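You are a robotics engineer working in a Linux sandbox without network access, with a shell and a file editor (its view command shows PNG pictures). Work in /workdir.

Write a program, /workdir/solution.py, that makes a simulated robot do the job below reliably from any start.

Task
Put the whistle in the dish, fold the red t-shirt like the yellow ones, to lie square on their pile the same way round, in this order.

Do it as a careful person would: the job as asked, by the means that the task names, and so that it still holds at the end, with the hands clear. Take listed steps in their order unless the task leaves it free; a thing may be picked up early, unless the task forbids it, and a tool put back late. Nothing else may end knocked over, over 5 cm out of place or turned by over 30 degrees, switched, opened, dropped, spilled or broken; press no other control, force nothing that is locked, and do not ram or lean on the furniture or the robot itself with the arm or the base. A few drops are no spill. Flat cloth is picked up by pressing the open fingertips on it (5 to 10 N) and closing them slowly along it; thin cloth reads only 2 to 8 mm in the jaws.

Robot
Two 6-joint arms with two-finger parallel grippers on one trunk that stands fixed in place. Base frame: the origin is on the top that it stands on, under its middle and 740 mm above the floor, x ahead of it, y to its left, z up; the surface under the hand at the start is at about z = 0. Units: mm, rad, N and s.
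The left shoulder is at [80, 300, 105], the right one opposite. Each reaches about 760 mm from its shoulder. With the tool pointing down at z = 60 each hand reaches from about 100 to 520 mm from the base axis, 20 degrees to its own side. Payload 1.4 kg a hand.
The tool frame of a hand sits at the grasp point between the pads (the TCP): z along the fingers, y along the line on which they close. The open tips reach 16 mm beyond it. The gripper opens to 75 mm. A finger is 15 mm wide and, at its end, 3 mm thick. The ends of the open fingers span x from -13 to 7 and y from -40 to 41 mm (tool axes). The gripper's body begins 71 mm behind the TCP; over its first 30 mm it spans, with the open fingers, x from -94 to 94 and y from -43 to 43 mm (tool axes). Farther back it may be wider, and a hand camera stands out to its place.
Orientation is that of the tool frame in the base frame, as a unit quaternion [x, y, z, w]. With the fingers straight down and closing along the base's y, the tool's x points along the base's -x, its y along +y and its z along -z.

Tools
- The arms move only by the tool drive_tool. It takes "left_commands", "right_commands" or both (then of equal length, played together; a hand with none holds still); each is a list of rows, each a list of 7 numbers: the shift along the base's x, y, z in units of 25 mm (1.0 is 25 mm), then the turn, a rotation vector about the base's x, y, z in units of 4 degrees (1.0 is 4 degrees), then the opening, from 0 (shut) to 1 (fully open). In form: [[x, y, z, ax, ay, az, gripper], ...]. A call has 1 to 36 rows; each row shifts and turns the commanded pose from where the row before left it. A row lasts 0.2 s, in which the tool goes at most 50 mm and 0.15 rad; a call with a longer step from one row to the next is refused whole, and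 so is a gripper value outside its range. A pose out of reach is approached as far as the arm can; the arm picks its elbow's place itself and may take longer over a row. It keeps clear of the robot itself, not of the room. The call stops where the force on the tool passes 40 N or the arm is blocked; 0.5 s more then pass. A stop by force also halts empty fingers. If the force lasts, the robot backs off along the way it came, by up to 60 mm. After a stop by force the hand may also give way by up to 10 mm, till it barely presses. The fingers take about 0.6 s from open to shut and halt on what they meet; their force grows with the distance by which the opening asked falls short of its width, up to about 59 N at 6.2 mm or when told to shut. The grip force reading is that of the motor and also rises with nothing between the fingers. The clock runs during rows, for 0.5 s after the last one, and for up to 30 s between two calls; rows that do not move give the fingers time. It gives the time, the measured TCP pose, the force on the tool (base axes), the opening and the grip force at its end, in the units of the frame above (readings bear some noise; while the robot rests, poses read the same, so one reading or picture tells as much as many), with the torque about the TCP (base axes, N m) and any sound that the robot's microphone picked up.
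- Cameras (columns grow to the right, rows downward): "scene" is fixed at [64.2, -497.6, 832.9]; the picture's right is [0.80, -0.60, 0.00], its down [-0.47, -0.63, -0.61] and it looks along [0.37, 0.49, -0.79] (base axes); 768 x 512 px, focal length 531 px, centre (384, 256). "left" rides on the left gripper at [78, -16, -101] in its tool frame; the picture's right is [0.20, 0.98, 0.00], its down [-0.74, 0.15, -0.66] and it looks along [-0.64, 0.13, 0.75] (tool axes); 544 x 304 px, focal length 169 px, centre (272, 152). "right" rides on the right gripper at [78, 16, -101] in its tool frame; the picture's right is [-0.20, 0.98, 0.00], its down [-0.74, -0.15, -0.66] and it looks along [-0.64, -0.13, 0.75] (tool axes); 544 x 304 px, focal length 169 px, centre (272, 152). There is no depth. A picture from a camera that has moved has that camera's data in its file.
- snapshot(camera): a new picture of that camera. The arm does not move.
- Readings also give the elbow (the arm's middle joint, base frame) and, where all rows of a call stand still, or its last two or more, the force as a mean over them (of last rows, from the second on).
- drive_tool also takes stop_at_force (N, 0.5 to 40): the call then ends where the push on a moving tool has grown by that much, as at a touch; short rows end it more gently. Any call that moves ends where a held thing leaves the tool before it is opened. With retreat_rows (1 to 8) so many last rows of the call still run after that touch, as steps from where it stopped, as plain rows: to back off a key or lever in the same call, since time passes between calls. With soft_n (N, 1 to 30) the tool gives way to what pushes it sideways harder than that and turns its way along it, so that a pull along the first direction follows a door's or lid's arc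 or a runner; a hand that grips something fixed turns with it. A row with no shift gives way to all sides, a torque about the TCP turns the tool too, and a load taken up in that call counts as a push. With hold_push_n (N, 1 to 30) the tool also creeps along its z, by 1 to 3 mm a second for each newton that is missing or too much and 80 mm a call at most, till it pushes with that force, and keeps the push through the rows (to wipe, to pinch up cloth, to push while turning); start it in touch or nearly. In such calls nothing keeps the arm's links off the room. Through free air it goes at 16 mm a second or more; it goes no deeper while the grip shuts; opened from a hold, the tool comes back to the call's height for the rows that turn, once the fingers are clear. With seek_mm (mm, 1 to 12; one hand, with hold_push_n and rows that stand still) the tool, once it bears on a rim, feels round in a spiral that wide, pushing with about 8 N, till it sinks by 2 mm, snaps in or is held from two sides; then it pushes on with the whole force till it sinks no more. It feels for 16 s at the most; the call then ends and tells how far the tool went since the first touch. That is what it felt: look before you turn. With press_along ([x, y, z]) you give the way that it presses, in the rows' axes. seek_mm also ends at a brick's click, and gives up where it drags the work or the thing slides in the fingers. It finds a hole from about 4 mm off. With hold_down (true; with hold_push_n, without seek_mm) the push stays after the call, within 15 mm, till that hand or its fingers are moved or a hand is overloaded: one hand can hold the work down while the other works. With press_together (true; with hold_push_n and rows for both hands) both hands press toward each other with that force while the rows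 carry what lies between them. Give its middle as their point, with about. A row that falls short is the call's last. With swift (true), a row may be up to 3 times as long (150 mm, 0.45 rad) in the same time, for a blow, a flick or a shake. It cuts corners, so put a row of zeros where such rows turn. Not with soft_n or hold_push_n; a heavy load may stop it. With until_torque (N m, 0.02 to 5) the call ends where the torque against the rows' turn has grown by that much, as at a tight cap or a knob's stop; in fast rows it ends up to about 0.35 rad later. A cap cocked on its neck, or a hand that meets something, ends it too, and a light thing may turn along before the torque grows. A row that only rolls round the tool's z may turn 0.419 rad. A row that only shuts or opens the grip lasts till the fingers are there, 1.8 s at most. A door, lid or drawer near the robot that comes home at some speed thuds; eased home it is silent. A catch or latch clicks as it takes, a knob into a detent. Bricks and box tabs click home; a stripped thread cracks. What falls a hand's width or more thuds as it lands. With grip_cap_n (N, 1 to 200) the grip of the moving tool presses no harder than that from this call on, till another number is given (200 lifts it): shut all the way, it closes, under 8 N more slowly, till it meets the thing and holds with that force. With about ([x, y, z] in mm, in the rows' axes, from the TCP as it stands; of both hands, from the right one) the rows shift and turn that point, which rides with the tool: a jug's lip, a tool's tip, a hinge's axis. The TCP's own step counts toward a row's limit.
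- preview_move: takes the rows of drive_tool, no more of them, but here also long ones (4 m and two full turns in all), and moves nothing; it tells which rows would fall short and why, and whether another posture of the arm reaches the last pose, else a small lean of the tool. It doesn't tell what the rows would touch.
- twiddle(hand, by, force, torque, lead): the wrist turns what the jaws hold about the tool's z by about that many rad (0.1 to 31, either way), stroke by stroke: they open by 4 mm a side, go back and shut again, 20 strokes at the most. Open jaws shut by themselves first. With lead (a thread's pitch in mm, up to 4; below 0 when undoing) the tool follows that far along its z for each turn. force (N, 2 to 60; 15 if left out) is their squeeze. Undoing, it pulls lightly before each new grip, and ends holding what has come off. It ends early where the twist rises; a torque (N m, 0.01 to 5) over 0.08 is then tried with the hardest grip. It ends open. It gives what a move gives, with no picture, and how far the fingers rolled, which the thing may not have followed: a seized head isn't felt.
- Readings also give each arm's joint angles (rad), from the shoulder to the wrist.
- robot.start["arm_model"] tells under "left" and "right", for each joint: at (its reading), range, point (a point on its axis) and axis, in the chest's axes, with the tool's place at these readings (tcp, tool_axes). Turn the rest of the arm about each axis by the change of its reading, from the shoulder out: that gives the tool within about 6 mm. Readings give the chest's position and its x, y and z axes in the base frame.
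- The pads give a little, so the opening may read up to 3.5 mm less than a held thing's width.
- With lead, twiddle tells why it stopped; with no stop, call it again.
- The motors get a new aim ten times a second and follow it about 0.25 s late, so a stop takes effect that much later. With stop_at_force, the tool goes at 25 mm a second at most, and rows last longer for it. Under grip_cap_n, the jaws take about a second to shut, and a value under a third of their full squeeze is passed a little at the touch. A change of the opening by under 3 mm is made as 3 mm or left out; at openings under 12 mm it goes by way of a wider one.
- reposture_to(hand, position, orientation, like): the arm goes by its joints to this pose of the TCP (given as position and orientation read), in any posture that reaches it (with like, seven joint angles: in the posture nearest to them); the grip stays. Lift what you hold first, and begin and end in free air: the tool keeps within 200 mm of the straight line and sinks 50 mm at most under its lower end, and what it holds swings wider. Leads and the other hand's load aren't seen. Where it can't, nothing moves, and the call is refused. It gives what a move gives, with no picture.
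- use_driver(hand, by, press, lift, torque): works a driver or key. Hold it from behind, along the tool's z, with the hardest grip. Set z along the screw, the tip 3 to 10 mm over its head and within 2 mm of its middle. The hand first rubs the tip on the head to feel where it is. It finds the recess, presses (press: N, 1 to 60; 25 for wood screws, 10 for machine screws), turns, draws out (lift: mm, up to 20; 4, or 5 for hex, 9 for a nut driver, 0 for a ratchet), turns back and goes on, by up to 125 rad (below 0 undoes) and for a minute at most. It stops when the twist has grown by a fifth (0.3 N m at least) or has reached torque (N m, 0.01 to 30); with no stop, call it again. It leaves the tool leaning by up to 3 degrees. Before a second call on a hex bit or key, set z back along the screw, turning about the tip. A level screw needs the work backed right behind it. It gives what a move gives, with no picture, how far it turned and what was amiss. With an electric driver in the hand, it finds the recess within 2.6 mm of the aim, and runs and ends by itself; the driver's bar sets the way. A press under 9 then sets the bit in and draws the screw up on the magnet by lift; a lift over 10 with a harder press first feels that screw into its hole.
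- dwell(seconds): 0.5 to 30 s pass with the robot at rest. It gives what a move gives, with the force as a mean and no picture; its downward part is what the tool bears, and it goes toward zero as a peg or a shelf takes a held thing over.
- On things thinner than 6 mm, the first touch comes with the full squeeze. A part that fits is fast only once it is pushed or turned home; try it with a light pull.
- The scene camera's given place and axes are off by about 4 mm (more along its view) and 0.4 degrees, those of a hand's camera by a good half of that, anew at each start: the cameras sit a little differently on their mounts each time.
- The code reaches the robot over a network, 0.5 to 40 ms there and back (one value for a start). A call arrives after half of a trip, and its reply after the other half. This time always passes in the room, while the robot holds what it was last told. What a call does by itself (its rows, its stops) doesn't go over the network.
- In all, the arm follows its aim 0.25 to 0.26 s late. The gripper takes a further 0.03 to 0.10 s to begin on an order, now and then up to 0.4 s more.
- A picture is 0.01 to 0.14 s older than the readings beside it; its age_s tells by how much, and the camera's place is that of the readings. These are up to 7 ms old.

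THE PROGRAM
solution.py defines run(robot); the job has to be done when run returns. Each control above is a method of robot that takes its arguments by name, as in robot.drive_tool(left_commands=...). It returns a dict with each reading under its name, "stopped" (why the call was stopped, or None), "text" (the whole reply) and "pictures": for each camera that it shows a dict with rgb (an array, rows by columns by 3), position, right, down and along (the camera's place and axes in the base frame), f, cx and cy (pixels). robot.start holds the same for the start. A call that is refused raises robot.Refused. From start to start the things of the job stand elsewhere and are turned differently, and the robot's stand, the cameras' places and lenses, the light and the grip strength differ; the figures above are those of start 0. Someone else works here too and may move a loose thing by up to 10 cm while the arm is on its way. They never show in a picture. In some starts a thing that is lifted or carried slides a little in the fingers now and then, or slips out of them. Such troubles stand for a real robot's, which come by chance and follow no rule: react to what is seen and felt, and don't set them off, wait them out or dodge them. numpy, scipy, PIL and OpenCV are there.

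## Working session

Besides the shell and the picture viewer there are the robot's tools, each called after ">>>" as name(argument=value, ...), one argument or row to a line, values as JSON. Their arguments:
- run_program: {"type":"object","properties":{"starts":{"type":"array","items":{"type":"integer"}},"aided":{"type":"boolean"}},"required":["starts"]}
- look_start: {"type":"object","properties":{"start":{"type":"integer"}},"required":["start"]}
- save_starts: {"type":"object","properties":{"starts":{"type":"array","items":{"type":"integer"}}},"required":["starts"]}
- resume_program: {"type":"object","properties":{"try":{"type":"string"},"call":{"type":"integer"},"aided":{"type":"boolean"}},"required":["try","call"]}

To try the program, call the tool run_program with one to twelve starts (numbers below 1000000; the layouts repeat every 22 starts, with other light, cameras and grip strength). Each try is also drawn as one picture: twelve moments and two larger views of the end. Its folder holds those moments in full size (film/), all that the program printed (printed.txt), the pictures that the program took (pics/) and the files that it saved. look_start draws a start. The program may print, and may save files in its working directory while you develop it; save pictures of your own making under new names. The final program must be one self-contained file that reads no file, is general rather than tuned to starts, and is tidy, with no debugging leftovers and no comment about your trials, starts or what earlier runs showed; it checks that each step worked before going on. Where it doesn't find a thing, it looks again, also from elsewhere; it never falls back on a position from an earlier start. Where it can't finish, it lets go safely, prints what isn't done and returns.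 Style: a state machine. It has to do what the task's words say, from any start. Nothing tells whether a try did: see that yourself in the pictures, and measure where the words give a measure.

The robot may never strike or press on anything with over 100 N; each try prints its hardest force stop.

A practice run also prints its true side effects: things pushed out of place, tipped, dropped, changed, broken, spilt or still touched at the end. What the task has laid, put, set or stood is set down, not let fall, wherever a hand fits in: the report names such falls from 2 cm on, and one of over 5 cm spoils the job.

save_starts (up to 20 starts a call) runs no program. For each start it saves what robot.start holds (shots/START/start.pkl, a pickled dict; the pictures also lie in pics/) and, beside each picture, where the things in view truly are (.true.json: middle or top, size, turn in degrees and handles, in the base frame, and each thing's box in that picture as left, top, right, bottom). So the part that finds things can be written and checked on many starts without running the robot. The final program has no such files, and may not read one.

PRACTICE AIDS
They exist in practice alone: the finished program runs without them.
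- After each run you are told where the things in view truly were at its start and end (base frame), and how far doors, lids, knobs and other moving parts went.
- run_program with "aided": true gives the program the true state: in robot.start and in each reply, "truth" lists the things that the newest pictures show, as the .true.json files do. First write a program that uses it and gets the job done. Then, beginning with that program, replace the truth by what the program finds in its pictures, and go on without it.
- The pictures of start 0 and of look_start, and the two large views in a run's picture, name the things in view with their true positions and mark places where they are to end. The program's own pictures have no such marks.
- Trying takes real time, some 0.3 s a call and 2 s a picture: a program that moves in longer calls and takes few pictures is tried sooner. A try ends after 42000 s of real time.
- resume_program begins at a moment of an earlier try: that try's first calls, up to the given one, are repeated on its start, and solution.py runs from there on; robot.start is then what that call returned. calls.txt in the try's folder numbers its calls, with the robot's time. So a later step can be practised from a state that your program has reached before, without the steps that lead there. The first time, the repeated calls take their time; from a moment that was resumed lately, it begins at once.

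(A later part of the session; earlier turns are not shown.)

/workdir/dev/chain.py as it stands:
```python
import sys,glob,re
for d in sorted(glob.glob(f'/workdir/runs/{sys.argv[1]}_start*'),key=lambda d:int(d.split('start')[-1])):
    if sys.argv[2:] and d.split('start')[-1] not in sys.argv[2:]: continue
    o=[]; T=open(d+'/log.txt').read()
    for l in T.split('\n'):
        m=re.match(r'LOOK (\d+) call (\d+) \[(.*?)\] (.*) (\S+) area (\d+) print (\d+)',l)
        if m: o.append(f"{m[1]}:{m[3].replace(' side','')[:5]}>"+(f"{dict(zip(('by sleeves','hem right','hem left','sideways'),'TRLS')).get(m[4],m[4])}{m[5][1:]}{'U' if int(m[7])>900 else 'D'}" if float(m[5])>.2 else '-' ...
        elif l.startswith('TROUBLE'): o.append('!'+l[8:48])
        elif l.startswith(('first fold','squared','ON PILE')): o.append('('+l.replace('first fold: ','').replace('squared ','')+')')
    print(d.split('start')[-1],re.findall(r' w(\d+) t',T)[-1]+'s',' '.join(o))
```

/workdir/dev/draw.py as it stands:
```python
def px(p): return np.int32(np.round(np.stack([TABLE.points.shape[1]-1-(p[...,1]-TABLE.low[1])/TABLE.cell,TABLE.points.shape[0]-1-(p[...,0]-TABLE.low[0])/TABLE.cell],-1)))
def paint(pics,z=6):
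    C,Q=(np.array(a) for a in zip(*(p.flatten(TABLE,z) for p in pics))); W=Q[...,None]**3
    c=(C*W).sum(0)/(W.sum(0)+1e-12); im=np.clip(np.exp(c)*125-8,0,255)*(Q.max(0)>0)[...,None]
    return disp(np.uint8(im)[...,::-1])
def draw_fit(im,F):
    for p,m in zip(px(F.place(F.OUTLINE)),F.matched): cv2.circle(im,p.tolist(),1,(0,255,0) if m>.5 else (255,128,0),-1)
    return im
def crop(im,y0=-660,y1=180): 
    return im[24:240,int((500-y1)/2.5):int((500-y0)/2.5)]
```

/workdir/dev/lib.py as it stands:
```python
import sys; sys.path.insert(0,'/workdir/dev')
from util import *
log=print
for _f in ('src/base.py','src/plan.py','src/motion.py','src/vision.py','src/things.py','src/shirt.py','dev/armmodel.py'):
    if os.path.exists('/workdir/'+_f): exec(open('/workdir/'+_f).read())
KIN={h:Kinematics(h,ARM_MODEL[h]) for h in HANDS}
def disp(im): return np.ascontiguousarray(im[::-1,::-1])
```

>>> run_program(
  starts=[274,275,276,277,278,279,280,281,282,283,284,285],
  aided=true,
)

```text
start 274: the program ran to its end; ended at 786 s after 547 calls; force stops 0; side effects: none; picture: runs/061_start274/film.png
truly, at the start (base frame, mm): whistle middle [526.0, 52.0, 11.0], turned 97.0 degrees; dish top [504.0, 218.0, 4.0], turned -99.0 degrees; red t-shirt middle [339.0, -436.0, 28.0], its own corners (two of the hem, then the upper outer ends) [[346.0, -376.0, 36.0], [364.0, -431.0, 1.0], [326.0, -489.0, 1.0], [306.0, -333.0, 15.0]], the middle of its top edge [278.0, -433.0, 2.0], 20% lying open; dish middle [504.0, 218.0, 9.0], turned -99.0 degrees; folded yellow t-shirt middle [281.0, 125.0, 39.0], turned 100.0 degrees; folded yellow t-shirt middle [276.0, 122.0, 18.0], turned 99.0 degrees; laundry board middle [279.0, 126.0, 4.0], turned 99.0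 degrees
truly, at the end (base frame, mm): whistle middle [508.0, 220.0, 15.0], turned 87.0 degrees; dish top [504.0, 218.0, 4.0], turned -99.0 degrees; red t-shirt middle [299.0, 119.0, 64.0], its own corners (two of the hem, then the upper outer ends) [[203.0, 68.0, 51.0], [209.0, 133.0, 56.0], [268.0, 58.0, 69.0], [276.0, 167.0, 71.0]], the middle of its top edge [180.0, 116.0, 51.0], 25% lying open
truly, parts that move: bedside lamp switch slides from 0 (shut) to 2 (open) mm: -0 at the start, -0 to -0 on the way, -0 at the end
Not done: the red t-shirt does not lie neatly folded on the pile.

start 275: the program ran to its end; ended at 632 s after 454 calls; force stops 0; side effects: none; picture: runs/061_start275/film.png
truly, at the start (base frame, mm): whistle middle [512.0, 131.0, 11.0], turned 83.0 degrees; dish top [513.0, 259.0, 4.0], turned 98.0 degrees; red t-shirt middle [372.0, -365.0, 28.0], its own corners (two of the hem, then the upper outer ends) [[392.0, -308.0, 36.0], [398.0, -365.0, 1.0], [348.0, -414.0, 1.0], [363.0, -258.0, 15.0]], the middle of its top edge [314.0, -349.0, 2.0], 20% lying open; folded yellow t-shirt middle [304.0, 216.0, 39.0], turned 101.0 degrees; folded yellow t-shirt middle [299.0, 213.0, 18.0], turned 100.0 degrees; dish middle [513.0, 259.0, 9.0], turned 98.0 degrees; laundry board middle [303.0, 218.0, 4.0], turned 100.0 degrees
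truly, at the end (base frame, mm): whistle middle [514.0, 254.0, 15.0], turned 95.0 degrees; dish top [513.0, 259.0, 4.0], turned 98.0 degrees; red t-shirt middle [325.0, 210.0, 66.0], its own corners (two of the hem, then the upper outer ends) [[245.0, 122.0, 54.0], [251.0, 257.0, 54.0], [297.0, 153.0, 59.0], [310.0, 276.0, 78.0]], the middle of its top edge [202.0, 198.0, 52.0], 24% lying open; folded yellow t-shirt middle [304.0, 217.0, 39.0], turned 100.0 degrees; folded yellow t-shirt middle [299.0, 214.0, 18.0], turned 100.0 degrees
truly, parts that move: bedside lamp switch slides from 0 (shut) to 2 (open) mm: -0 at the start, -0 to -0 on the way, -0 at the end
Not done: the red t-shirt does not lie neatly folded on the pile.

start 276: the program ran to its end; ended at 786 s after 506 calls; force stops 0; side effects: none; picture: runs/061_start276/film.png
truly, at the start (base frame, mm): whistle middle [523.0, 129.0, 11.0], turned 111.0 degrees; dish top [512.0, 253.0, 4.0], turned -5.0 degrees; red t-shirt middle [373.0, -298.0, 28.0], its own corners (two of the hem, then the upper outer ends) [[383.0, -239.0, 36.0], [398.0, -294.0, 1.0], [357.0, -350.0, 1.0], [345.0, -194.0, 15.0]], the middle of its top edge [312.0, -292.0, 2.0], 20% lying open; folded yellow t-shirt middle [288.0, 210.0, 39.0], turned 96.0 degrees; folded yellow t-shirt middle [283.0, 209.0, 18.0], turned 95.0 degrees; dish middle [512.0, 253.0, 9.0], turned -5.0 degrees; laundry board middle [287.0, 212.0, 4.0], turned 96.0 degrees
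truly, at the end (base frame, mm): whistle middle [515.0, 253.0, 15.0], turned 177.0 degrees; dish top [513.0, 257.0, 4.0], turned -5.0 degrees; red t-shirt middle [309.0, -162.0, 8.0], its own corners (two of the hem, then the upper outer ends) [[250.0, 1.0, 5.0], [337.0, 13.0, 2.0], [521.0, -116.0, 2.0], [195.0, -329.0, 15.0]], the middle of its top edge [379.0, -324.0, 3.0], 70% lying open; folded yellow t-shirt middle [288.0, 210.0, 39.0], turned 96.0 degrees
truly, parts that move: bedside lamp switch slides from 0 (shut) to 2 (open) mm: -0 at the start, -0 to -0 on the way, -0 at the end
Not done: the red t-shirt does not lie neatly folded on the pile.

start 277: the program ran to its end; ended at 677 s after 487 calls; force stops 0; side effects: none; picture: runs/061_start277/film.png
truly, at the start (base frame, mm): whistle middle [522.0, 154.0, 11.0], turned 64.0 degrees; dish top [533.0, 294.0, 4.0], turned 86.0 degrees; red t-shirt middle [383.0, -329.0, 28.0], its own corners (two of the hem, then the upper outer ends) [[389.0, -269.0, 36.0], [408.0, -323.0, 1.0], [371.0, -382.0, 1.0], [349.0, -227.0, 15.0]], the middle of its top edge [322.0, -327.0, 2.0], 20% lying open; folded yellow t-shirt middle [309.0, 186.0, 39.0], turned 95.0 degrees; folded yellow t-shirt middle [303.0, 185.0, 18.0], turned 94.0 degrees; dish middle [533.0, 294.0, 9.0], turned 86.0 degrees; laundry board middle [308.0, 187.0, 4.0], turned 95.0 degrees
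truly, at the end (base frame, mm): whistle middle [533.0, 293.0, 15.0], turned 85.0 degrees; dish top [534.0, 294.0, 4.0], turned 87.0 degrees; red t-shirt middle [328.0, 179.0, 63.0], its own corners (two of the hem, then the upper outer ends) [[240.0, 100.0, 58.0], [258.0, 255.0, 57.0], [263.0, 135.0, 54.0], [321.0, 221.0, 76.0]], the middle of its top edge [210.0, 201.0, 51.0], 28% lying open; folded yellow t-shirt middle [309.0, 186.0, 39.0], turned 95.0 degrees; folded yellow t-shirt middle [304.0, 186.0, 18.0], turned 94.0 degrees
truly, parts that move: bedside lamp switch slides from 0 (shut) to 2 (open) mm: -0 at the start, -0 to -0 on the way, -0 at the end
Not done: the red t-shirt does not lie neatly folded on the pile.

start 278: the program ran to its end; ended at 639 s after 447 calls; force stops 0; side effects: none; picture: runs/061_start278/film.png
truly, at the start (base frame, mm): whistle middle [481.0, 145.0, 11.0], turned 117.0 degrees; dish top [509.0, 265.0, 4.0], turned 18.0 degrees; red t-shirt middle [352.0, -320.0, 28.0], its own corners (two of the hem, then the upper outer ends) [[348.0, -260.0, 36.0], [375.0, -310.0, 1.0], [348.0, -374.0, 1.0], [301.0, -225.0, 15.0]], the middle of its top edge [292.0, -328.0, 2.0], 20% lying open; folded yellow t-shirt middle [292.0, 208.0, 39.0], turned 87.0 degrees; dish middle [509.0, 265.0, 9.0], turned 18.0 degrees; folded yellow t-shirt middle [289.0, 214.0, 18.0], turned 86.0 degrees; laundry board middle [291.0, 210.0, 4.0], turned 86.0 degrees
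truly, at the end (base frame, mm): whistle middle [512.0, 269.0, 15.0], turned -164.0 degrees; dish top [509.0, 265.0, 4.0], turned 18.0 degrees; red t-shirt middle [308.0, 195.0, 66.0], its own corners (two of the hem, then the upper outer ends) [[227.0, 134.0, 54.0], [246.0, 266.0, 55.0], [239.0, 138.0, 59.0], [279.0, 246.0, 86.0]], the middle of its top edge [190.0, 215.0, 57.0], 26% lying open; folded yellow t-shirt middle [292.0, 209.0, 39.0], turned 87.0 degrees; folded yellow t-shirt middle [290.0, 215.0, 18.0], turned 86.0 degrees
truly, parts that move: bedside lamp switch slides from 0 (shut) to 2 (open) mm: -0 at the start, -0 to -0 on the way, -0 at the end
Not done: the red t-shirt does not lie neatly folded on the pile.

start 279: the program ran to its end; ended at 592 s after 407 calls; force stops 0; side effects: none; picture: runs/061_start279/film.png
truly, at the start (base frame, mm): whistle middle [513.0, 160.0, 11.0], turned 110.0 degrees; dish top [523.0, 291.0, 4.0], turned 91.0 degrees; red t-shirt middle [409.0, -349.0, 28.0], its own corners (two of the hem, then the upper outer ends) [[401.0, -289.0, 36.0], [432.0, -337.0, 1.0], [409.0, -404.0, 1.0], [352.0, -258.0, 15.0]], the middle of its top edge [350.0, -361.0, 2.0], 20% lying open; dish middle [523.0, 291.0, 9.0], turned 91.0 degrees; folded yellow t-shirt middle [285.0, 182.0, 39.0], turned 83.0 degrees; folded yellow t-shirt middle [283.0, 191.0, 18.0], turned 82.0 degrees; laundry board middle [284.0, 183.0, 4.0], turned 82.0 degrees
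truly, at the end (base frame, mm): whistle middle [522.0, 293.0, 15.0], turned 90.0 degrees; dish top [523.0, 291.0, 4.0], turned 91.0 degrees; red t-shirt middle [295.0, 168.0, 64.0], its own corners (two of the hem, then the upper outer ends) [[195.0, 116.0, 51.0], [251.0, 261.0, 55.0], [236.0, 133.0, 58.0], [264.0, 215.0, 66.0]], the middle of its top edge [177.0, 206.0, 51.0], 29% lying open; folded yellow t-shirt middle [285.0, 182.0, 39.0], turned 83.0 degrees; folded yellow t-shirt middle [283.0, 191.0, 18.0], turned 82.0 degrees
truly, parts that move: bedside lamp switch slides from 0 (shut) to 2 (open) mm: -0 at the start, -0 to -0 on the way, -0 at the end

start 280: the program ran to its end; ended at 640 s after 450 calls; force stops 0; side effects: none; picture: runs/061_start280/film.png
truly, at the start (base frame, mm): whistle middle [514.0, 116.0, 11.0], turned 83.0 degrees; dish top [521.0, 293.0, 4.0], turned 102.0 degrees; red t-shirt middle [303.0, -384.0, 28.0], its own corners (two of the hem, then the upper outer ends) [[305.0, -324.0, 36.0], [328.0, -376.0, 1.0], [295.0, -438.0, 1.0], [262.0, -285.0, 15.0]], the middle of its top edge [243.0, -386.0, 2.0], 20% lying open; folded yellow t-shirt middle [296.0, 243.0, 39.0], turned 89.0 degrees; folded yellow t-shirt middle [293.0, 247.0, 18.0], turned 88.0 degrees; laundry board middle [295.0, 244.0, 4.0], turned 88.0 degrees; dish middle [521.0, 293.0, 9.0], turned 102.0 degrees
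truly, at the end (base frame, mm): whistle middle [525.0, 282.0, 15.0], turned 100.0 degrees; dish top [521.0, 293.0, 4.0], turned 102.0 degrees; red t-shirt middle [305.0, 243.0, 66.0], its own corners (two of the hem, then the upper outer ends) [[208.0, 153.0, 64.0], [231.0, 316.0, 57.0], [262.0, 180.0, 59.0], [275.0, 285.0, 73.0]], the middle of its top edge [195.0, 273.0, 51.0], 27% lying open; folded yellow t-shirt middle [297.0, 242.0, 39.0], turned 89.0 degrees
truly, parts that move: bedside lamp switch slides from 0 (shut) to 2 (open) mm: -0 at the start, -0 to -0 on the way, -0 at the end
Not done: the red t-shirt does not lie neatly folded on the pile.

start 281: the program ran to its end; ended at 553 s after 399 calls; force stops 0; side effects: none; picture: runs/061_start281/film.png
truly, at the start (base frame, mm): whistle middle [532.0, 151.0, 11.0], turned 69.0 degrees; dish top [520.0, 258.0, 4.0], turned 89.0 degrees; red t-shirt middle [416.0, -367.0, 28.0], its own corners (two of the hem, then the upper outer ends) [[412.0, -307.0, 36.0], [439.0, -357.0, 1.0], [413.0, -421.0, 1.0], [365.0, -272.0, 15.0]], the middle of its top edge [356.0, -375.0, 2.0], 20% lying open; folded yellow t-shirt middle [299.0, 209.0, 39.0], turned 82.0 degrees; folded yellow t-shirt middle [297.0, 219.0, 18.0], turned 81.0 degrees; dish middle [520.0, 258.0, 9.0], turned 89.0 degrees; laundry board middle [298.0, 211.0, 4.0], turned 82.0 degrees
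truly, at the end (base frame, mm): whistle middle [521.0, 258.0, 15.0], turned 90.0 degrees; dish top [520.0, 258.0, 4.0], turned 89.0 degrees; red t-shirt middle [316.0, 204.0, 64.0], its own corners (two of the hem, then the upper outer ends) [[234.0, 188.0, 63.0], [257.0, 277.0, 55.0], [245.0, 171.0, 61.0], [322.0, 256.0, 82.0]], the middle of its top edge [195.0, 233.0, 51.0], 27% lying open; folded yellow t-shirt middle [299.0, 209.0, 39.0], turned 82.0 degrees
truly, parts that move: bedside lamp switch slides from 0 (shut) to 2 (open) mm: -0 at the start, -0 to -0 on the way, -0 at the end

start 282: the program ran to its end; ended at 524 s after 347 calls; force stops 0; side effects: none; picture: runs/061_start282/film.png
truly, at the start (base frame, mm): whistle middle [518.0, 153.0, 11.0], turned 118.0 degrees; dish top [495.0, 270.0, 4.0], turned -95.0 degrees; red t-shirt middle [360.0, -314.0, 28.0], its own corners (two of the hem, then the upper outer ends) [[355.0, -254.0, 36.0], [383.0, -303.0, 1.0], [358.0, -369.0, 1.0], [307.0, -220.0, 15.0]], the middle of its top edge [300.0, -323.0, 2.0], 20% lying open; folded yellow t-shirt middle [302.0, 257.0, 39.0], turned 91.0 degrees; folded yellow t-shirt middle [299.0, 261.0, 18.0], turned 90.0 degrees; dish middle [495.0, 270.0, 9.0], turned -95.0 degrees; laundry board middle [301.0, 259.0, 4.0], turned 90.0 degrees
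truly, at the end (base frame, mm): whistle middle [495.0, 270.0, 15.0], turned 87.0 degrees; dish top [495.0, 270.0, 4.0], turned -95.0 degrees; red t-shirt middle [313.0, 249.0, 69.0], its own corners (two of the hem, then the upper outer ends) [[236.0, 216.0, 51.0], [259.0, 300.0, 58.0], [282.0, 190.0, 65.0], [275.0, 297.0, 78.0]], the middle of its top edge [197.0, 274.0, 54.0], 22% lying open; folded yellow t-shirt middle [302.0, 257.0, 39.0], turned 91.0 degrees
truly, parts that move: bedside lamp switch slides from 0 (shut) to 2 (open) mm: -0 at the start, -0 to -0 on the way, -0 at the end
Not done: the red t-shirt does not lie neatly folded on the pile.

start 283: the program ran to its end; ended at 535 s after 366 calls; force stops 0; side effects: none; picture: runs/061_start283/film.png
truly, at the start (base frame, mm): whistle middle [505.0, 189.0, 11.0], turned 104.0 degrees; dish top [514.0, 327.0, 4.0], turned 88.0 degrees; red t-shirt middle [407.0, -368.0, 28.0], its own corners (two of the hem, then the upper outer ends) [[434.0, -314.0, 36.0], [432.0, -371.0, 1.0], [376.0, -413.0, 1.0], [412.0, -260.0, 15.0]], the middle of its top edge [351.0, -344.0, 2.0], 20% lying open; folded yellow t-shirt middle [301.0, 232.0, 39.0], turned 87.0 degrees; folded yellow t-shirt middle [298.0, 238.0, 18.0], turned 86.0 degrees; laundry board middle [300.0, 233.0, 4.0], turned 87.0 degrees; dish middle [514.0, 327.0, 9.0], turned 88.0 degrees
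truly, at the end (base frame, mm): whistle middle [517.0, 327.0, 15.0], turned 85.0 degrees; dish top [516.0, 326.0, 4.0], turned 88.0 degrees; red t-shirt middle [311.0, 235.0, 63.0], its own corners (two of the hem, then the upper outer ends) [[224.0, 133.0, 50.0], [240.0, 323.0, 61.0], [245.0, 195.0, 54.0], [281.0, 281.0, 72.0]], the middle of its top edge [191.0, 256.0, 51.0], 30% lying open; folded yellow t-shirt middle [301.0, 233.0, 39.0], turned 87.0 degrees; folded yellow t-shirt middle [298.0, 238.0, 18.0], turned 86.0 degrees
truly, parts that move: bedside lamp switch slides from 0 (shut) to 2 (open) mm: -0 at the start, -0 to -0 on the way, -0 at the end
Not done: the red t-shirt does not lie neatly folded on the pile.

start 284: the program ran to its end; ended at 791 s after 532 calls; force stops 0; side effects: none; picture: runs/061_start284/film.png
truly, at the start (base frame, mm): whistle middle [525.0, 163.0, 11.0], turned 112.0 degrees; dish top [531.0, 320.0, 4.0], turned 90.0 degrees; red t-shirt middle [366.0, -228.0, 28.0], its own corners (two of the hem, then the upper outer ends) [[368.0, -168.0, 36.0], [391.0, -220.0, 1.0], [358.0, -282.0, 1.0], [324.0, -129.0, 15.0]], the middle of its top edge [306.0, -230.0, 2.0], 20% lying open; folded yellow t-shirt middle [309.0, 268.0, 39.0], turned 88.0 degrees; folded yellow t-shirt middle [306.0, 273.0, 18.0], turned 88.0 degrees; laundry board middle [308.0, 269.0, 4.0], turned 88.0 degrees; dish middle [531.0, 320.0, 9.0], turned 90.0 degrees
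truly, at the end (base frame, mm): whistle middle [533.0, 320.0, 15.0], turned 94.0 degrees; dish top [531.0, 320.0, 4.0], turned 90.0 degrees; red t-shirt middle [335.0, 274.0, 67.0], its own corners (two of the hem, then the upper outer ends) [[250.0, 258.0, 60.0], [255.0, 298.0, 55.0], [316.0, 194.0, 68.0], [336.0, 336.0, 77.0]], the middle of its top edge [211.0, 306.0, 51.0], 23% lying open; folded yellow t-shirt middle [310.0, 268.0, 39.0], turned 88.0 degrees
truly, parts that move: bedside lamp switch slides from 0 (shut) to 2 (open) mm: -0 at the start, -0 to -0 on the way, -0 at the end
Not done: the red t-shirt does not lie neatly folded on the pile.

start 285: the program ran to its end; ended at 683 s after 475 calls; force stops 0; side effects: none; picture: runs/061_start285/film.png
truly, at the start (base frame, mm): whistle middle [483.0, 165.0, 11.0], turned 97.0 degrees; dish top [510.0, 302.0, 4.0], turned 168.0 degrees; red t-shirt middle [359.0, -272.0, 28.0], its own corners (two of the hem, then the upper outer ends) [[376.0, -214.0, 36.0], [385.0, -271.0, 1.0], [338.0, -322.0, 1.0], [343.0, -165.0, 15.0]], the middle of its top edge [300.0, -259.0, 2.0], 20% lying open; folded yellow t-shirt middle [292.0, 282.0, 39.0], turned 92.0 degrees; folded yellow t-shirt middle [286.0, 284.0, 18.0], turned 91.0 degrees; laundry board middle [291.0, 284.0, 4.0], turned 92.0 degrees; dish middle [510.0, 302.0, 9.0], turned 168.0 degrees
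truly, at the end (base frame, mm): whistle middle [512.0, 311.0, 15.0], turned -13.0 degrees; dish top [510.0, 302.0, 4.0], turned 168.0 degrees; red t-shirt middle [318.0, 266.0, 66.0], its own corners (two of the hem, then the upper outer ends) [[251.0, 229.0, 63.0], [242.0, 330.0, 54.0], [262.0, 202.0, 64.0], [278.0, 304.0, 77.0]], the middle of its top edge [197.0, 274.0, 51.0], 26% lying open; folded yellow t-shirt middle [292.0, 283.0, 39.0], turned 92.0 degrees
truly, parts that move: bedside lamp switch slides from 0 (shut) to 2 (open) mm: -0 at the start, -0 to -0 on the way, -0 at the end
Not done: the red t-shirt does not lie neatly folded on the pile.
```

```bash
cd /workdir; python3 dev/chain.py 061; python3 dev/over.py 061
```

```text
274 7148s 1:>- 2:drag>- 3:drag>- 4:drag>R.40U 5:ends>- 6:drag>- 7:ends>R.77D 8:sleev>T.75D 9:diago>L.67D 10:side>S.85U 11:first>S.85D (<287,-248 92d 418x257> [17.19,49] 0.92) (collar 66 hem 240 105612) 12:secon>- (<232,-244 87d 427x162> [7.81,5.63] 0.97) (<232,-244 87d 427x162> [7.81,5.63] 0.97) 13:half>- (<267,-136 84d 208x178> [5.22,17.91] 0.96) (ON PILE <275,117 12d 212x174> <273,135 11d 224x188> 0.89 {edges:0.89 size:0.66 outline:0.54 turn:0.10 squareness:0.48 creases:0.40 print:0.25 collar:0.62}) 14:stack>- 15:stack>- 16:drag>- 17:drag>- 18:drag>- 19:ends>L.39D 20:sleev>T.22U !a hand is empty @grasp>take>check_hold 21:sleev>T.22U !a hand is empty @grasp>take>check_hold 22:sleev>L.32U 23:side>L.44U 24:drag>- 25:ends>L.77D 26:side>S.82U 27:first>S.82D (<278,-255 92d 407x253> [24,57] 0.92) (collar 74 hem 225 103681) 28:secon>- (<228,-249 87d 423x162> [8.18,7.35] 0.97) (<228,-249 87d 423x162> [8.18,7.35] 0.97) 29:half>- (<251,-142 86d 209x180> [7.05,4.73] 0.94)
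275 6140s 1:>- 2:drag>R.22D 3:ends>L.77D 4:side>S.84U 5:first>S.81D (<329,-171 89d 409x253> [15.44,56] 0.92) (collar 75 hem 233 102856) 6:secon>- (<281,-166 85d 421x171> [10.31,4.15] 0.96) (<281,-166 85d 421x171> [10.31,4.15] 0.96) 7:half>- (<275,-78 85d 223x191> [12.16,2.22] 0.95) (ON PILE <315,199 8d 239x180> <308,208 12d 224x185> 2.22 {edges:1.55 size:1.37 outline:2.22 turn:0.54 squareness:1.01 creases:0.67 print:0.06 collar:0.31}) 8:stack>- 9:stack>- 10:drag>- 11:drag>- 12:ends>R.21U 13:sleev>T.59D 14:diago>L.43U 15:side>S.83D 16:side>S.77U 17:diago>L.74D 18:side>S.81U 19:first>S.75D (<317,-188 87d 412x248> [12.82,46] 0.93) (collar 75 hem 240 99244) 20:secon>- (<266,-178 87d 423x160> [3.59,3.88] 0.96) (<266,-178 87d 423x160> [3.59,3.88] 0.96) 21:half>- (<273,-80 84d 215x172> [7.51,4.96] 0.95) (ON PILE <315,195 10d 220x158> <308,207 11d 224x186> 1.25 {edges:1.01 size:1.25 outline:0.39 turn:0.02 squareness:0.47 creases:0.41 print:0.70 collar:0.42}) 22:stack>-
276 6898s 1:>- 2:drag>- 3:ends>L.36D 4:drag>- 5:ends>R.87D 6:sleev>T.78D 7:diago>L.76D 8:side>S.58U 9:side>S.55D 10:diago>L.63D 11:side>S.62D 12:side>S.75U !a hand is empty @grasp>take>check_hold 13:side>S.71U 14:diago>L.78D 15:side>S.65U 16:side>S.62D 17:diago>L.81D 18:side>S.76D 19:side>S.73U 20:first>S.49D (<318,-181 84d 404x233> [28,32] 0.92) 21:diago>L.77U 22:side>S.69D 23:side>S.38U 24:drag>- 25:ends>R.26D 26:drag>- 27:drag>- 28:drag>- 29:drag>- 30:ends>R.49U
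277 6393s 1:>- 2:drag>- 3:ends>- 4:drag>- 5:ends>R.84D 6:sleev>T.71D 7:diago>L.77D 8:side>S.82U 9:first>S.84D (<324,-197 89d 415x264> [22,51] 0.92) (collar 75 hem 238 108725) 10:secon>- (<275,-190 81d 435x169> [8.58,3.51] 0.97) (<275,-190 81d 435x169> [8.58,3.51] 0.97) 11:half>- (<294,-84 87d 221x177> [10.12,5.55] 0.97) (ON PILE <315,180 5d 223x185> <308,189 5d 226x190> 0.79 {edges:0.63 size:0.62 outline:0.73 turn:0.08 squareness:0.62 creases:0.79 print:0.31 collar:0.10}) 12:stack>- 13:stack>- !a hand is empty @grasp>take>check_hold 14:stack>- 15:drag>- 16:drag>- 17:ends>R.89U 18:sleev>T.88D 19:diago>L.77D 20:side>S.84D 21:side>S.90U 22:first>S.85D (<314,-189 93d 420x256> [19.78,54] 0.92) (collar 74 hem 228 106331) 23:secon>- (<261,-186 87d 428x155> [12.13,8.99] 0.97) (<261,-186 87d 428x155> [12.13,8.99] 0.97) 24:half>- (<294,-87 87d 220x166> [11.69,3.23] 0.98) (ON PILE <314,184 -5d 226x186> <309,190 5d 227x189> 1.23 {edges:0.67 size:0.97 outline:1.23 turn:1.19 squareness:0.88 creases:1.05 print:0.12 collar:0.52}) 25:stack>-
278 6016s !the whistle is not in the jaws @ 1:>- 2:drag>- 3:ends>- 4:drag>- 5:ends>R.90D 6:sleev>T.78D 7:diago>L.74D 8:side>S.87U 9:first>S.84D (<326,-182 91d 415x263> [18.22,54] 0.92) (collar 81 hem 238 107831) 10:secon>- (<258,-176 83d 428x160> [8.97,13.51] 0.98) (<258,-176 83d 428x160> [8.97,13.51] 0.98) 11:half>- (<259,-97 84d 211x179> [10.75,3.30] 0.95) (ON PILE <285,211 -12d 222x162> <283,209 -3d 227x186> 1.13 {edges:0.54 size:1.07 outline:0.92 turn:1.13 squareness:0.85 creases:0.70 print:0.06 collar:0.42}) 12:stack>- 13:stack>- !a hand is empty @grasp>take>check_hold 14:stack>- 15:drag>- 16:drag>L.29U 17:ends>L.83U 18:side>S.87D 19:side>S.87D 20:first>S.85D (<324,-176 92d 417x261> [20,65] 0.93) (collar 88 hem 227 110988) 21:secon>- (<266,-173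 85d 429x161> [12.77,16.61] 0.97) (<266,-173 85d 429x161> [12.77,16.61] 0.97) 22:half>- (<295,-92 89d 222x181> [13.93,7.24] 0.94) (ON PILE <290,193 -2d 226x166> <283,211 -3d 226x188> 1.04 {edges:0.93 size:0.91 outline:0.79 turn:0.12 squareness:0.57 creases:0.29 print:0.57 collar:1.04}) 23:stack>-
279 5412s 1:>- 2:drag>- 3:drag>- 4:ends>R.35U 5:drag>- 6:drag>- 7:ends>- 8:drag>- 9:drag>- 10:drag>- 11:drag>- 12:ends>S.41D 13:drag>- 14:ends>R.80D 15:sleev>T.74D 16:diago>L.78D 17:side>S.84D 18:side>S.83D 19:first>S.83D (<313,-209 91d 409x252> [23,57] 0.94) (collar 78 hem 223 104888) 20:secon>- (<264,-204 87d 425x168> [12.99,3.55] 0.97) (<264,-204 87d 425x168> [12.99,3.55] 0.97) 21:half>- (<275,-122 82d 214x187> [8.80,1.45] 0.96) (ON PILE <286,178 -11d 220x187> <290,189 -8d 223x190> 0.70 {edges:0.70 size:0.48 outline:0.62 turn:0.45 squareness:0.61 creases:0.69 print:0.20 collar:0.42}) 22:stack>-
280 5933s 1:>- 2:drag>- 3:drag>- 4:drag>- 5:ends>L.71D 6:side>S.81U 7:first>S.76D (<328,-163 90d 416x256> [16.88,42] 0.92) (collar 76 hem 240 103594) 8:secon>- (<283,-160 84d 425x158> [8.36,5.44] 0.96) (<283,-160 84d 425x158> [8.36,5.44] 0.96) 9:half>- (<294,-81 86d 211x173> [7.71,19.72] 0.97) (ON PILE <281,227 -3d 216x174> <284,245 0d 220x182> 1.49 {edges:0.77 size:0.58 outline:0.83 turn:0.34 squareness:0.85 creases:1.49 print:0.31 collar:0.83}) 10:stack>- 11:stack>- 12:drag>R.26D 13:drag>- 14:ends>- 15:drag>- 16:ends>T.80D 17:diago>L.66D 18:side>S.85D 19:side>S.88D 20:first>S.85D (<330,-170 92d 416x252> [19.07,59] 0.93) (collar 76 hem 224 105325) 21:secon>- (<280,-169 86d 425x162> [7.31,7.24] 0.97) (<280,-169 86d 425x162> [7.31,7.24] 0.97) 22:half>- (<291,-76 91d 207x179> [9.70,20] 0.95) (ON PILE <284,240 2d 203x185> <286,245 0d 220x182> 1.56 {edges:0.46 size:1.05 outline:0.85 turn:0.30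 squareness:0.82 creases:0.88 print:0.58 collar:1.56}) 23:stack>-
281 5310s 1:>- 2:drag>- 3:ends>L.47D 4:side>S.82U 5:first>S.84D (<318,-204 90d 414x258> [16.81,51] 0.91) (collar 83 hem 231 105175) 6:secon>- (<267,-198 82d 427x162> [8.07,19.62] 0.95) (<267,-198 82d 427x162> [8.07,19.62] 0.95) 7:half>- (<263,-89 81d 213x166> [10.71,6.60] 0.97) (ON PILE <301,190 -9d 223x191> <304,204 -8d 221x188> 0.90 {edges:0.86 size:0.73 outline:0.57 turn:0.24 squareness:0.73 creases:0.90 print:0.40 collar:0.62}) 8:stack>- 9:stack>- 10:drag>- 11:drag>- 12:ends>R.87D 13:sleev>T.79D 14:diago>L.82D 15:side>S.84D 16:side>S.88U 17:first>S.84D (<313,-207 92d 414x264> [18.53,49] 0.91) (collar 92 hem 229 106475) 18:secon>- (<261,-201 85d 424x164> [10.42,11.32] 0.97) (<261,-201 85d 424x164> [10.42,11.32] 0.97) 19:half>- (<257,-93 88d 211x177> [11.86,6.28] 0.97) (ON PILE <306,200 -13d 225x170> <304,204 -8d 221x188> 0.76 {edges:0.15 size:0.76 outline:0.75 turn:0.65 squareness:0.71 creases:0.65 print:0.11 collar:0.21}) 20:stack>-
282 4923s 1:>- !a hand is empty @lift>check_hold 2:>- !a hand is empty @grasp>take>check_hold 3:>- 4:drag>- 5:drag>- 6:ends>- 7:drag>- 8:drag>- 9:ends>- 10:drag>R.36D 11:ends>L.85D 12:side>S.77U 13:diago>L.87D 14:side>S.76U 15:side>S.83D 16:side>S.78U 17:first>S.74D (<324,-167 89d 409x245> [21,52] 0.94) (collar 78 hem 228 100300) 18:secon>- (<274,-164 84d 423x156> [12.74,6.88] 0.96) (<274,-164 84d 423x156> [12.74,6.88] 0.96) 19:half>- (<307,-81 87d 223x172> [5.54,2.79] 0.95) (ON PILE <301,251 -5d 209x154> <306,259 0d 225x185> 1.42 {edges:0.74 size:1.42 outline:0.49 turn:0.56 squareness:0.51 creases:0.40 print:0.55 collar:0}) 20:stack>-
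283 4994s 1:>- 2:drag>- 3:ends>L.89D 4:side>S.82U 5:first>S.78D (<332,-165 87d 411x250> [18.00,46] 0.93) (collar 73 hem 243 101406) 6:secon>- (<282,-162 84d 416x161> [12.97,7.12] 0.97) (<282,-162 84d 416x161> [12.97,7.12] 0.97) 7:half>- (<292,-77 85d 217x177> [7.78,3.14] 0.97) (ON PILE <295,224 -5d 214x178> <299,236 -5d 219x192> 1.32 {edges:0.88 size:0.60 outline:0.99 turn:0.06 squareness:0.73 creases:1.32 print:0.43 collar:0.10}) 8:stack>- 9:stack>- !a hand is empty @grasp>take>check_hold 10:stack>- 11:drag>- 12:drag>- 13:ends>L.85U 14:side>S.87D 15:side>S.85U 16:first>S.85D (<335,-170 90d 416x261> [19.39,55] 0.93) (collar 83 hem 240 108675) 17:secon>- (<284,-167 85d 424x163> [14.81,4.48] 0.98) (<284,-167 85d 424x163> [14.81,4.48] 0.98) 18:half>- (<298,-77 90d 219x181> [14.44,2.54] 0.96) (ON PILE <298,236 -3d 224x198> <300,241 0d 228x185> 1.26 {edges:1.03 size:1.26 outline:1.16 turn:0.32 squareness:0.80 creases:0.80 print:0.23 collar:0.42}) 19:stack>-
284 7121s 1:>- 2:drag>L.22U 3:ends>L.56D 4:side>S.35U 5:drag>- 6:ends>L.89D 7:side>S.71U 8:diago>L.85D 9:side>S.32U 10:drag>- 11:ends>T.78D 12:diago>L.79D 13:side>S.82U 14:first>S.82D (<331,-173 93d 408x281> [18.53,52] 0.91) (collar 87 hem 237 110900) 15:secon>- (<278,-170 90d 421x165> [9.25,5.46] 0.95) (<278,-170 90d 421x165> [9.25,5.46] 0.95) 16:half>- (<291,-81 92d 204x171> [9.23,12.08] 0.97) (ON PILE <315,263 1d 226x170> <309,272 0d 225x182> 0.74 {edges:0.58 size:0.74 outline:0.42 turn:0.07 squareness:0.36 creases:0.44 print:0.37 collar:0.73}) 17:stack>- 18:stack>- 19:drag>- 20:drag>- 21:ends>R.84U 22:sleev>T.83D 23:diago>L.77D 24:side>S.83D 25:side>S.86U 26:first>S.87D (<338,-169 92d 424x268> [18.63,52] 0.92) (collar 83 hem 247 111688) 27:secon>- (<265,-162 88d 430x153> [8.98,11.04] 0.96) (<265,-162 88d 430x153> [8.98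,11.04] 0.96) 28:half>- (<262,-82 92d 205x182> [9.63,8.97] 0.94)
285 6465s 1:>- 2:drag>- 3:ends>L.28D 4:drag>L.56U 5:side>S.68D 6:side>S.67U 7:diago>L.89D 8:side>S.84U 9:first>S.82D (<334,-170 89d 416x263> [18.18,47] 0.92) (collar 83 hem 237 106944) 10:secon>- (<275,-161 84d 427x152> [14.97,20] 0.95) (<275,-161 84d 427x152> [14.97,20] 0.95) 11:half>- (<276,-72 86d 226x173> [12.00,12.76] 0.95) (ON PILE <299,287 -2d 216x170> <292,310 0d 222x192> 1.28 {edges:0.98 size:0.74 outline:1.28 turn:0.31 squareness:0.96 creases:0.55 print:0.55 collar:1.25}) 12:stack>- 13:stack>- 14:drag>- 15:drag>- 16:ends>- 17:drag>- 18:ends>T.90D 19:diago>L.84D 20:side>S.80D 21:side>S.84D 22:first>S.88D (<334,-170 90d 420x255> [25,55] 0.93) (collar 76 hem 238 109031) 23:secon>- (<280,-167 86d 432x158> [11.51,6.83] 0.98) (<280,-167 86d 432x158> [11.51,6.83] 0.98) 24:half>- (<294,-80 89d 226x171> [10.28,5.58] 0.97) (ON PILE <308,296 -0d 226x164> <292,310 0d 222x192> 1.13 {edges:0.56 size:1.01 outline:1.13 turn:0.01 squareness:0.70 creases:0.39 print:0.33 collar:0}) 25:stack>-
061/274.02 edges [ -8.   3. -21.  13.] size [224. 179.] box [212. 174.] out [ 2. 10.  4.  2.] yaw 1 fill 0.89 print [50.  3.] edges 0.89 size 0.66 cr 0.030
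061/275.02 edges [ 11.  10. -10.  37.] size [248. 221.] box [239. 180.] out [ 2.  7.  8. 33.] yaw -4 fill 0.78 print [41. -2.] outline 2.22 edges 1.55 cr 0.050
061/275.04 edges [  1.  -4. -24.   3.] size [226. 167.] box [220. 158.] out [2. 4. 3. 6.] yaw -0 fill 0.90 print [ 45. -21.] size 1.25 edges 1.01 cr 0.031
061/277.02 edges [ 4.  4. -0. 15.] size [236. 203.] box [223. 185.] out [ 2. 11. 11.  6.] yaw 1 fill 0.86 print [44.  9.] creases 0.79 outline 0.73 cr 0.059
061/277.04 edges [ 6.  5. 12. 16.] size [241. 211.] box [226. 186.] out [ 6.  9.  7. 18.] yaw -10 fill 0.81 print [41.  4.] outline 1.23 turn 1.19 cr 0.079
061/278.02 edges [ 5. 13. -3. -1.] size [238. 184.] box [222. 162.] out [ 3. 12.  7. 14.] yaw -9 fill 0.81 print [44. -1.] turn 1.13 size 1.07 cr 0.052
061/278.04 edges [  8.  -4. -22.  19.] size [233. 184.] box [226. 166.] out [ 2.  5.  6. 12.] yaw 1 fill 0.88 print [33. 17.] collar 1.04 edges 0.93 cr 0.022
061/279.02 edges [-2. 12. -2. 17.] size [232. 200.] box [220. 187.] out [ 1. 11.  6.  7.] yaw -4 fill 0.87 print [36.  5.] edges 0.70 creases 0.69 cr 0.052
061/280.02 edges [ -8.  12. -16.  18.] size [232. 190.] box [216. 174.] out [ 2. 15.  5. 11.] yaw -3 fill 0.81 print [33. -6.] creases 1.49 squareness 0.85 cr 0.112
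061/280.04 edges [-10.   5.  -4.  11.] size [226. 194.] box [203. 185.] out [ 8. 15.  3.  6.] yaw 2 fill 0.82 print [39. 17.] collar 1.56 size 1.05 cr 0.066
061/281.02 edges [-1.  8. -3. 21.] size [232. 205.] box [223. 191.] out [1. 8. 9. 6.] yaw -2 fill 0.84 print [39. 12.] creases 0.90 edges 0.86 cr 0.068
061/281.04 edges [0. 4. 1. 2.] size [240. 188.] box [225. 170.] out [ 2. 12.  7. 11.] yaw -5 fill 0.84 print [39. -3.] size 0.76 outline 0.75 cr 0.048
061/282.02 edges [-13.   7. -18.  -5.] size [219. 162.] box [209. 154.] out [1. 9. 3. 6.] yaw -5 fill 0.89 print [ 36. -16.] size 1.42 edges 0.74 cr 0.030
061/283.02 edges [-3. -1. -9. 21.] size [224. 200.] box [214. 178.] out [ 6.  4.  7. 15.] yaw -0 fill 0.84 print [ 30. -13.] creases 1.32 outline 0.99 cr 0.099
061/283.04 edges [-2.  8.  5. 25.] size [235. 218.] box [224. 198.] out [ 4.  7.  3. 17.] yaw -3 fill 0.82 print [40.  7.] size 1.26 outline 1.16 cr 0.060
061/284.02 edges [  5.  -0. -14.   1.] size [233. 176.] box [226. 170.] out [0. 8. 5. 0.] yaw 1 fill 0.92 print [53.  8.] size 0.74 collar 0.73 cr 0.033
061/285.02 edges [  1.  -7. -12.  24.] size [223. 198.] box [216. 170.] out [ 3.  5. 19.  9.] yaw -2 fill 0.79 print [33. 17.] outline 1.28 collar 1.25 cr 0.041
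061/285.04 edges [14. -6. -9. 11.] size [235. 190.] box [226. 164.] out [-0. 10. 17.  9.] yaw -0 fill 0.85 print [36. 10.] outline 1.13 size 1.01 cr 0.030
```

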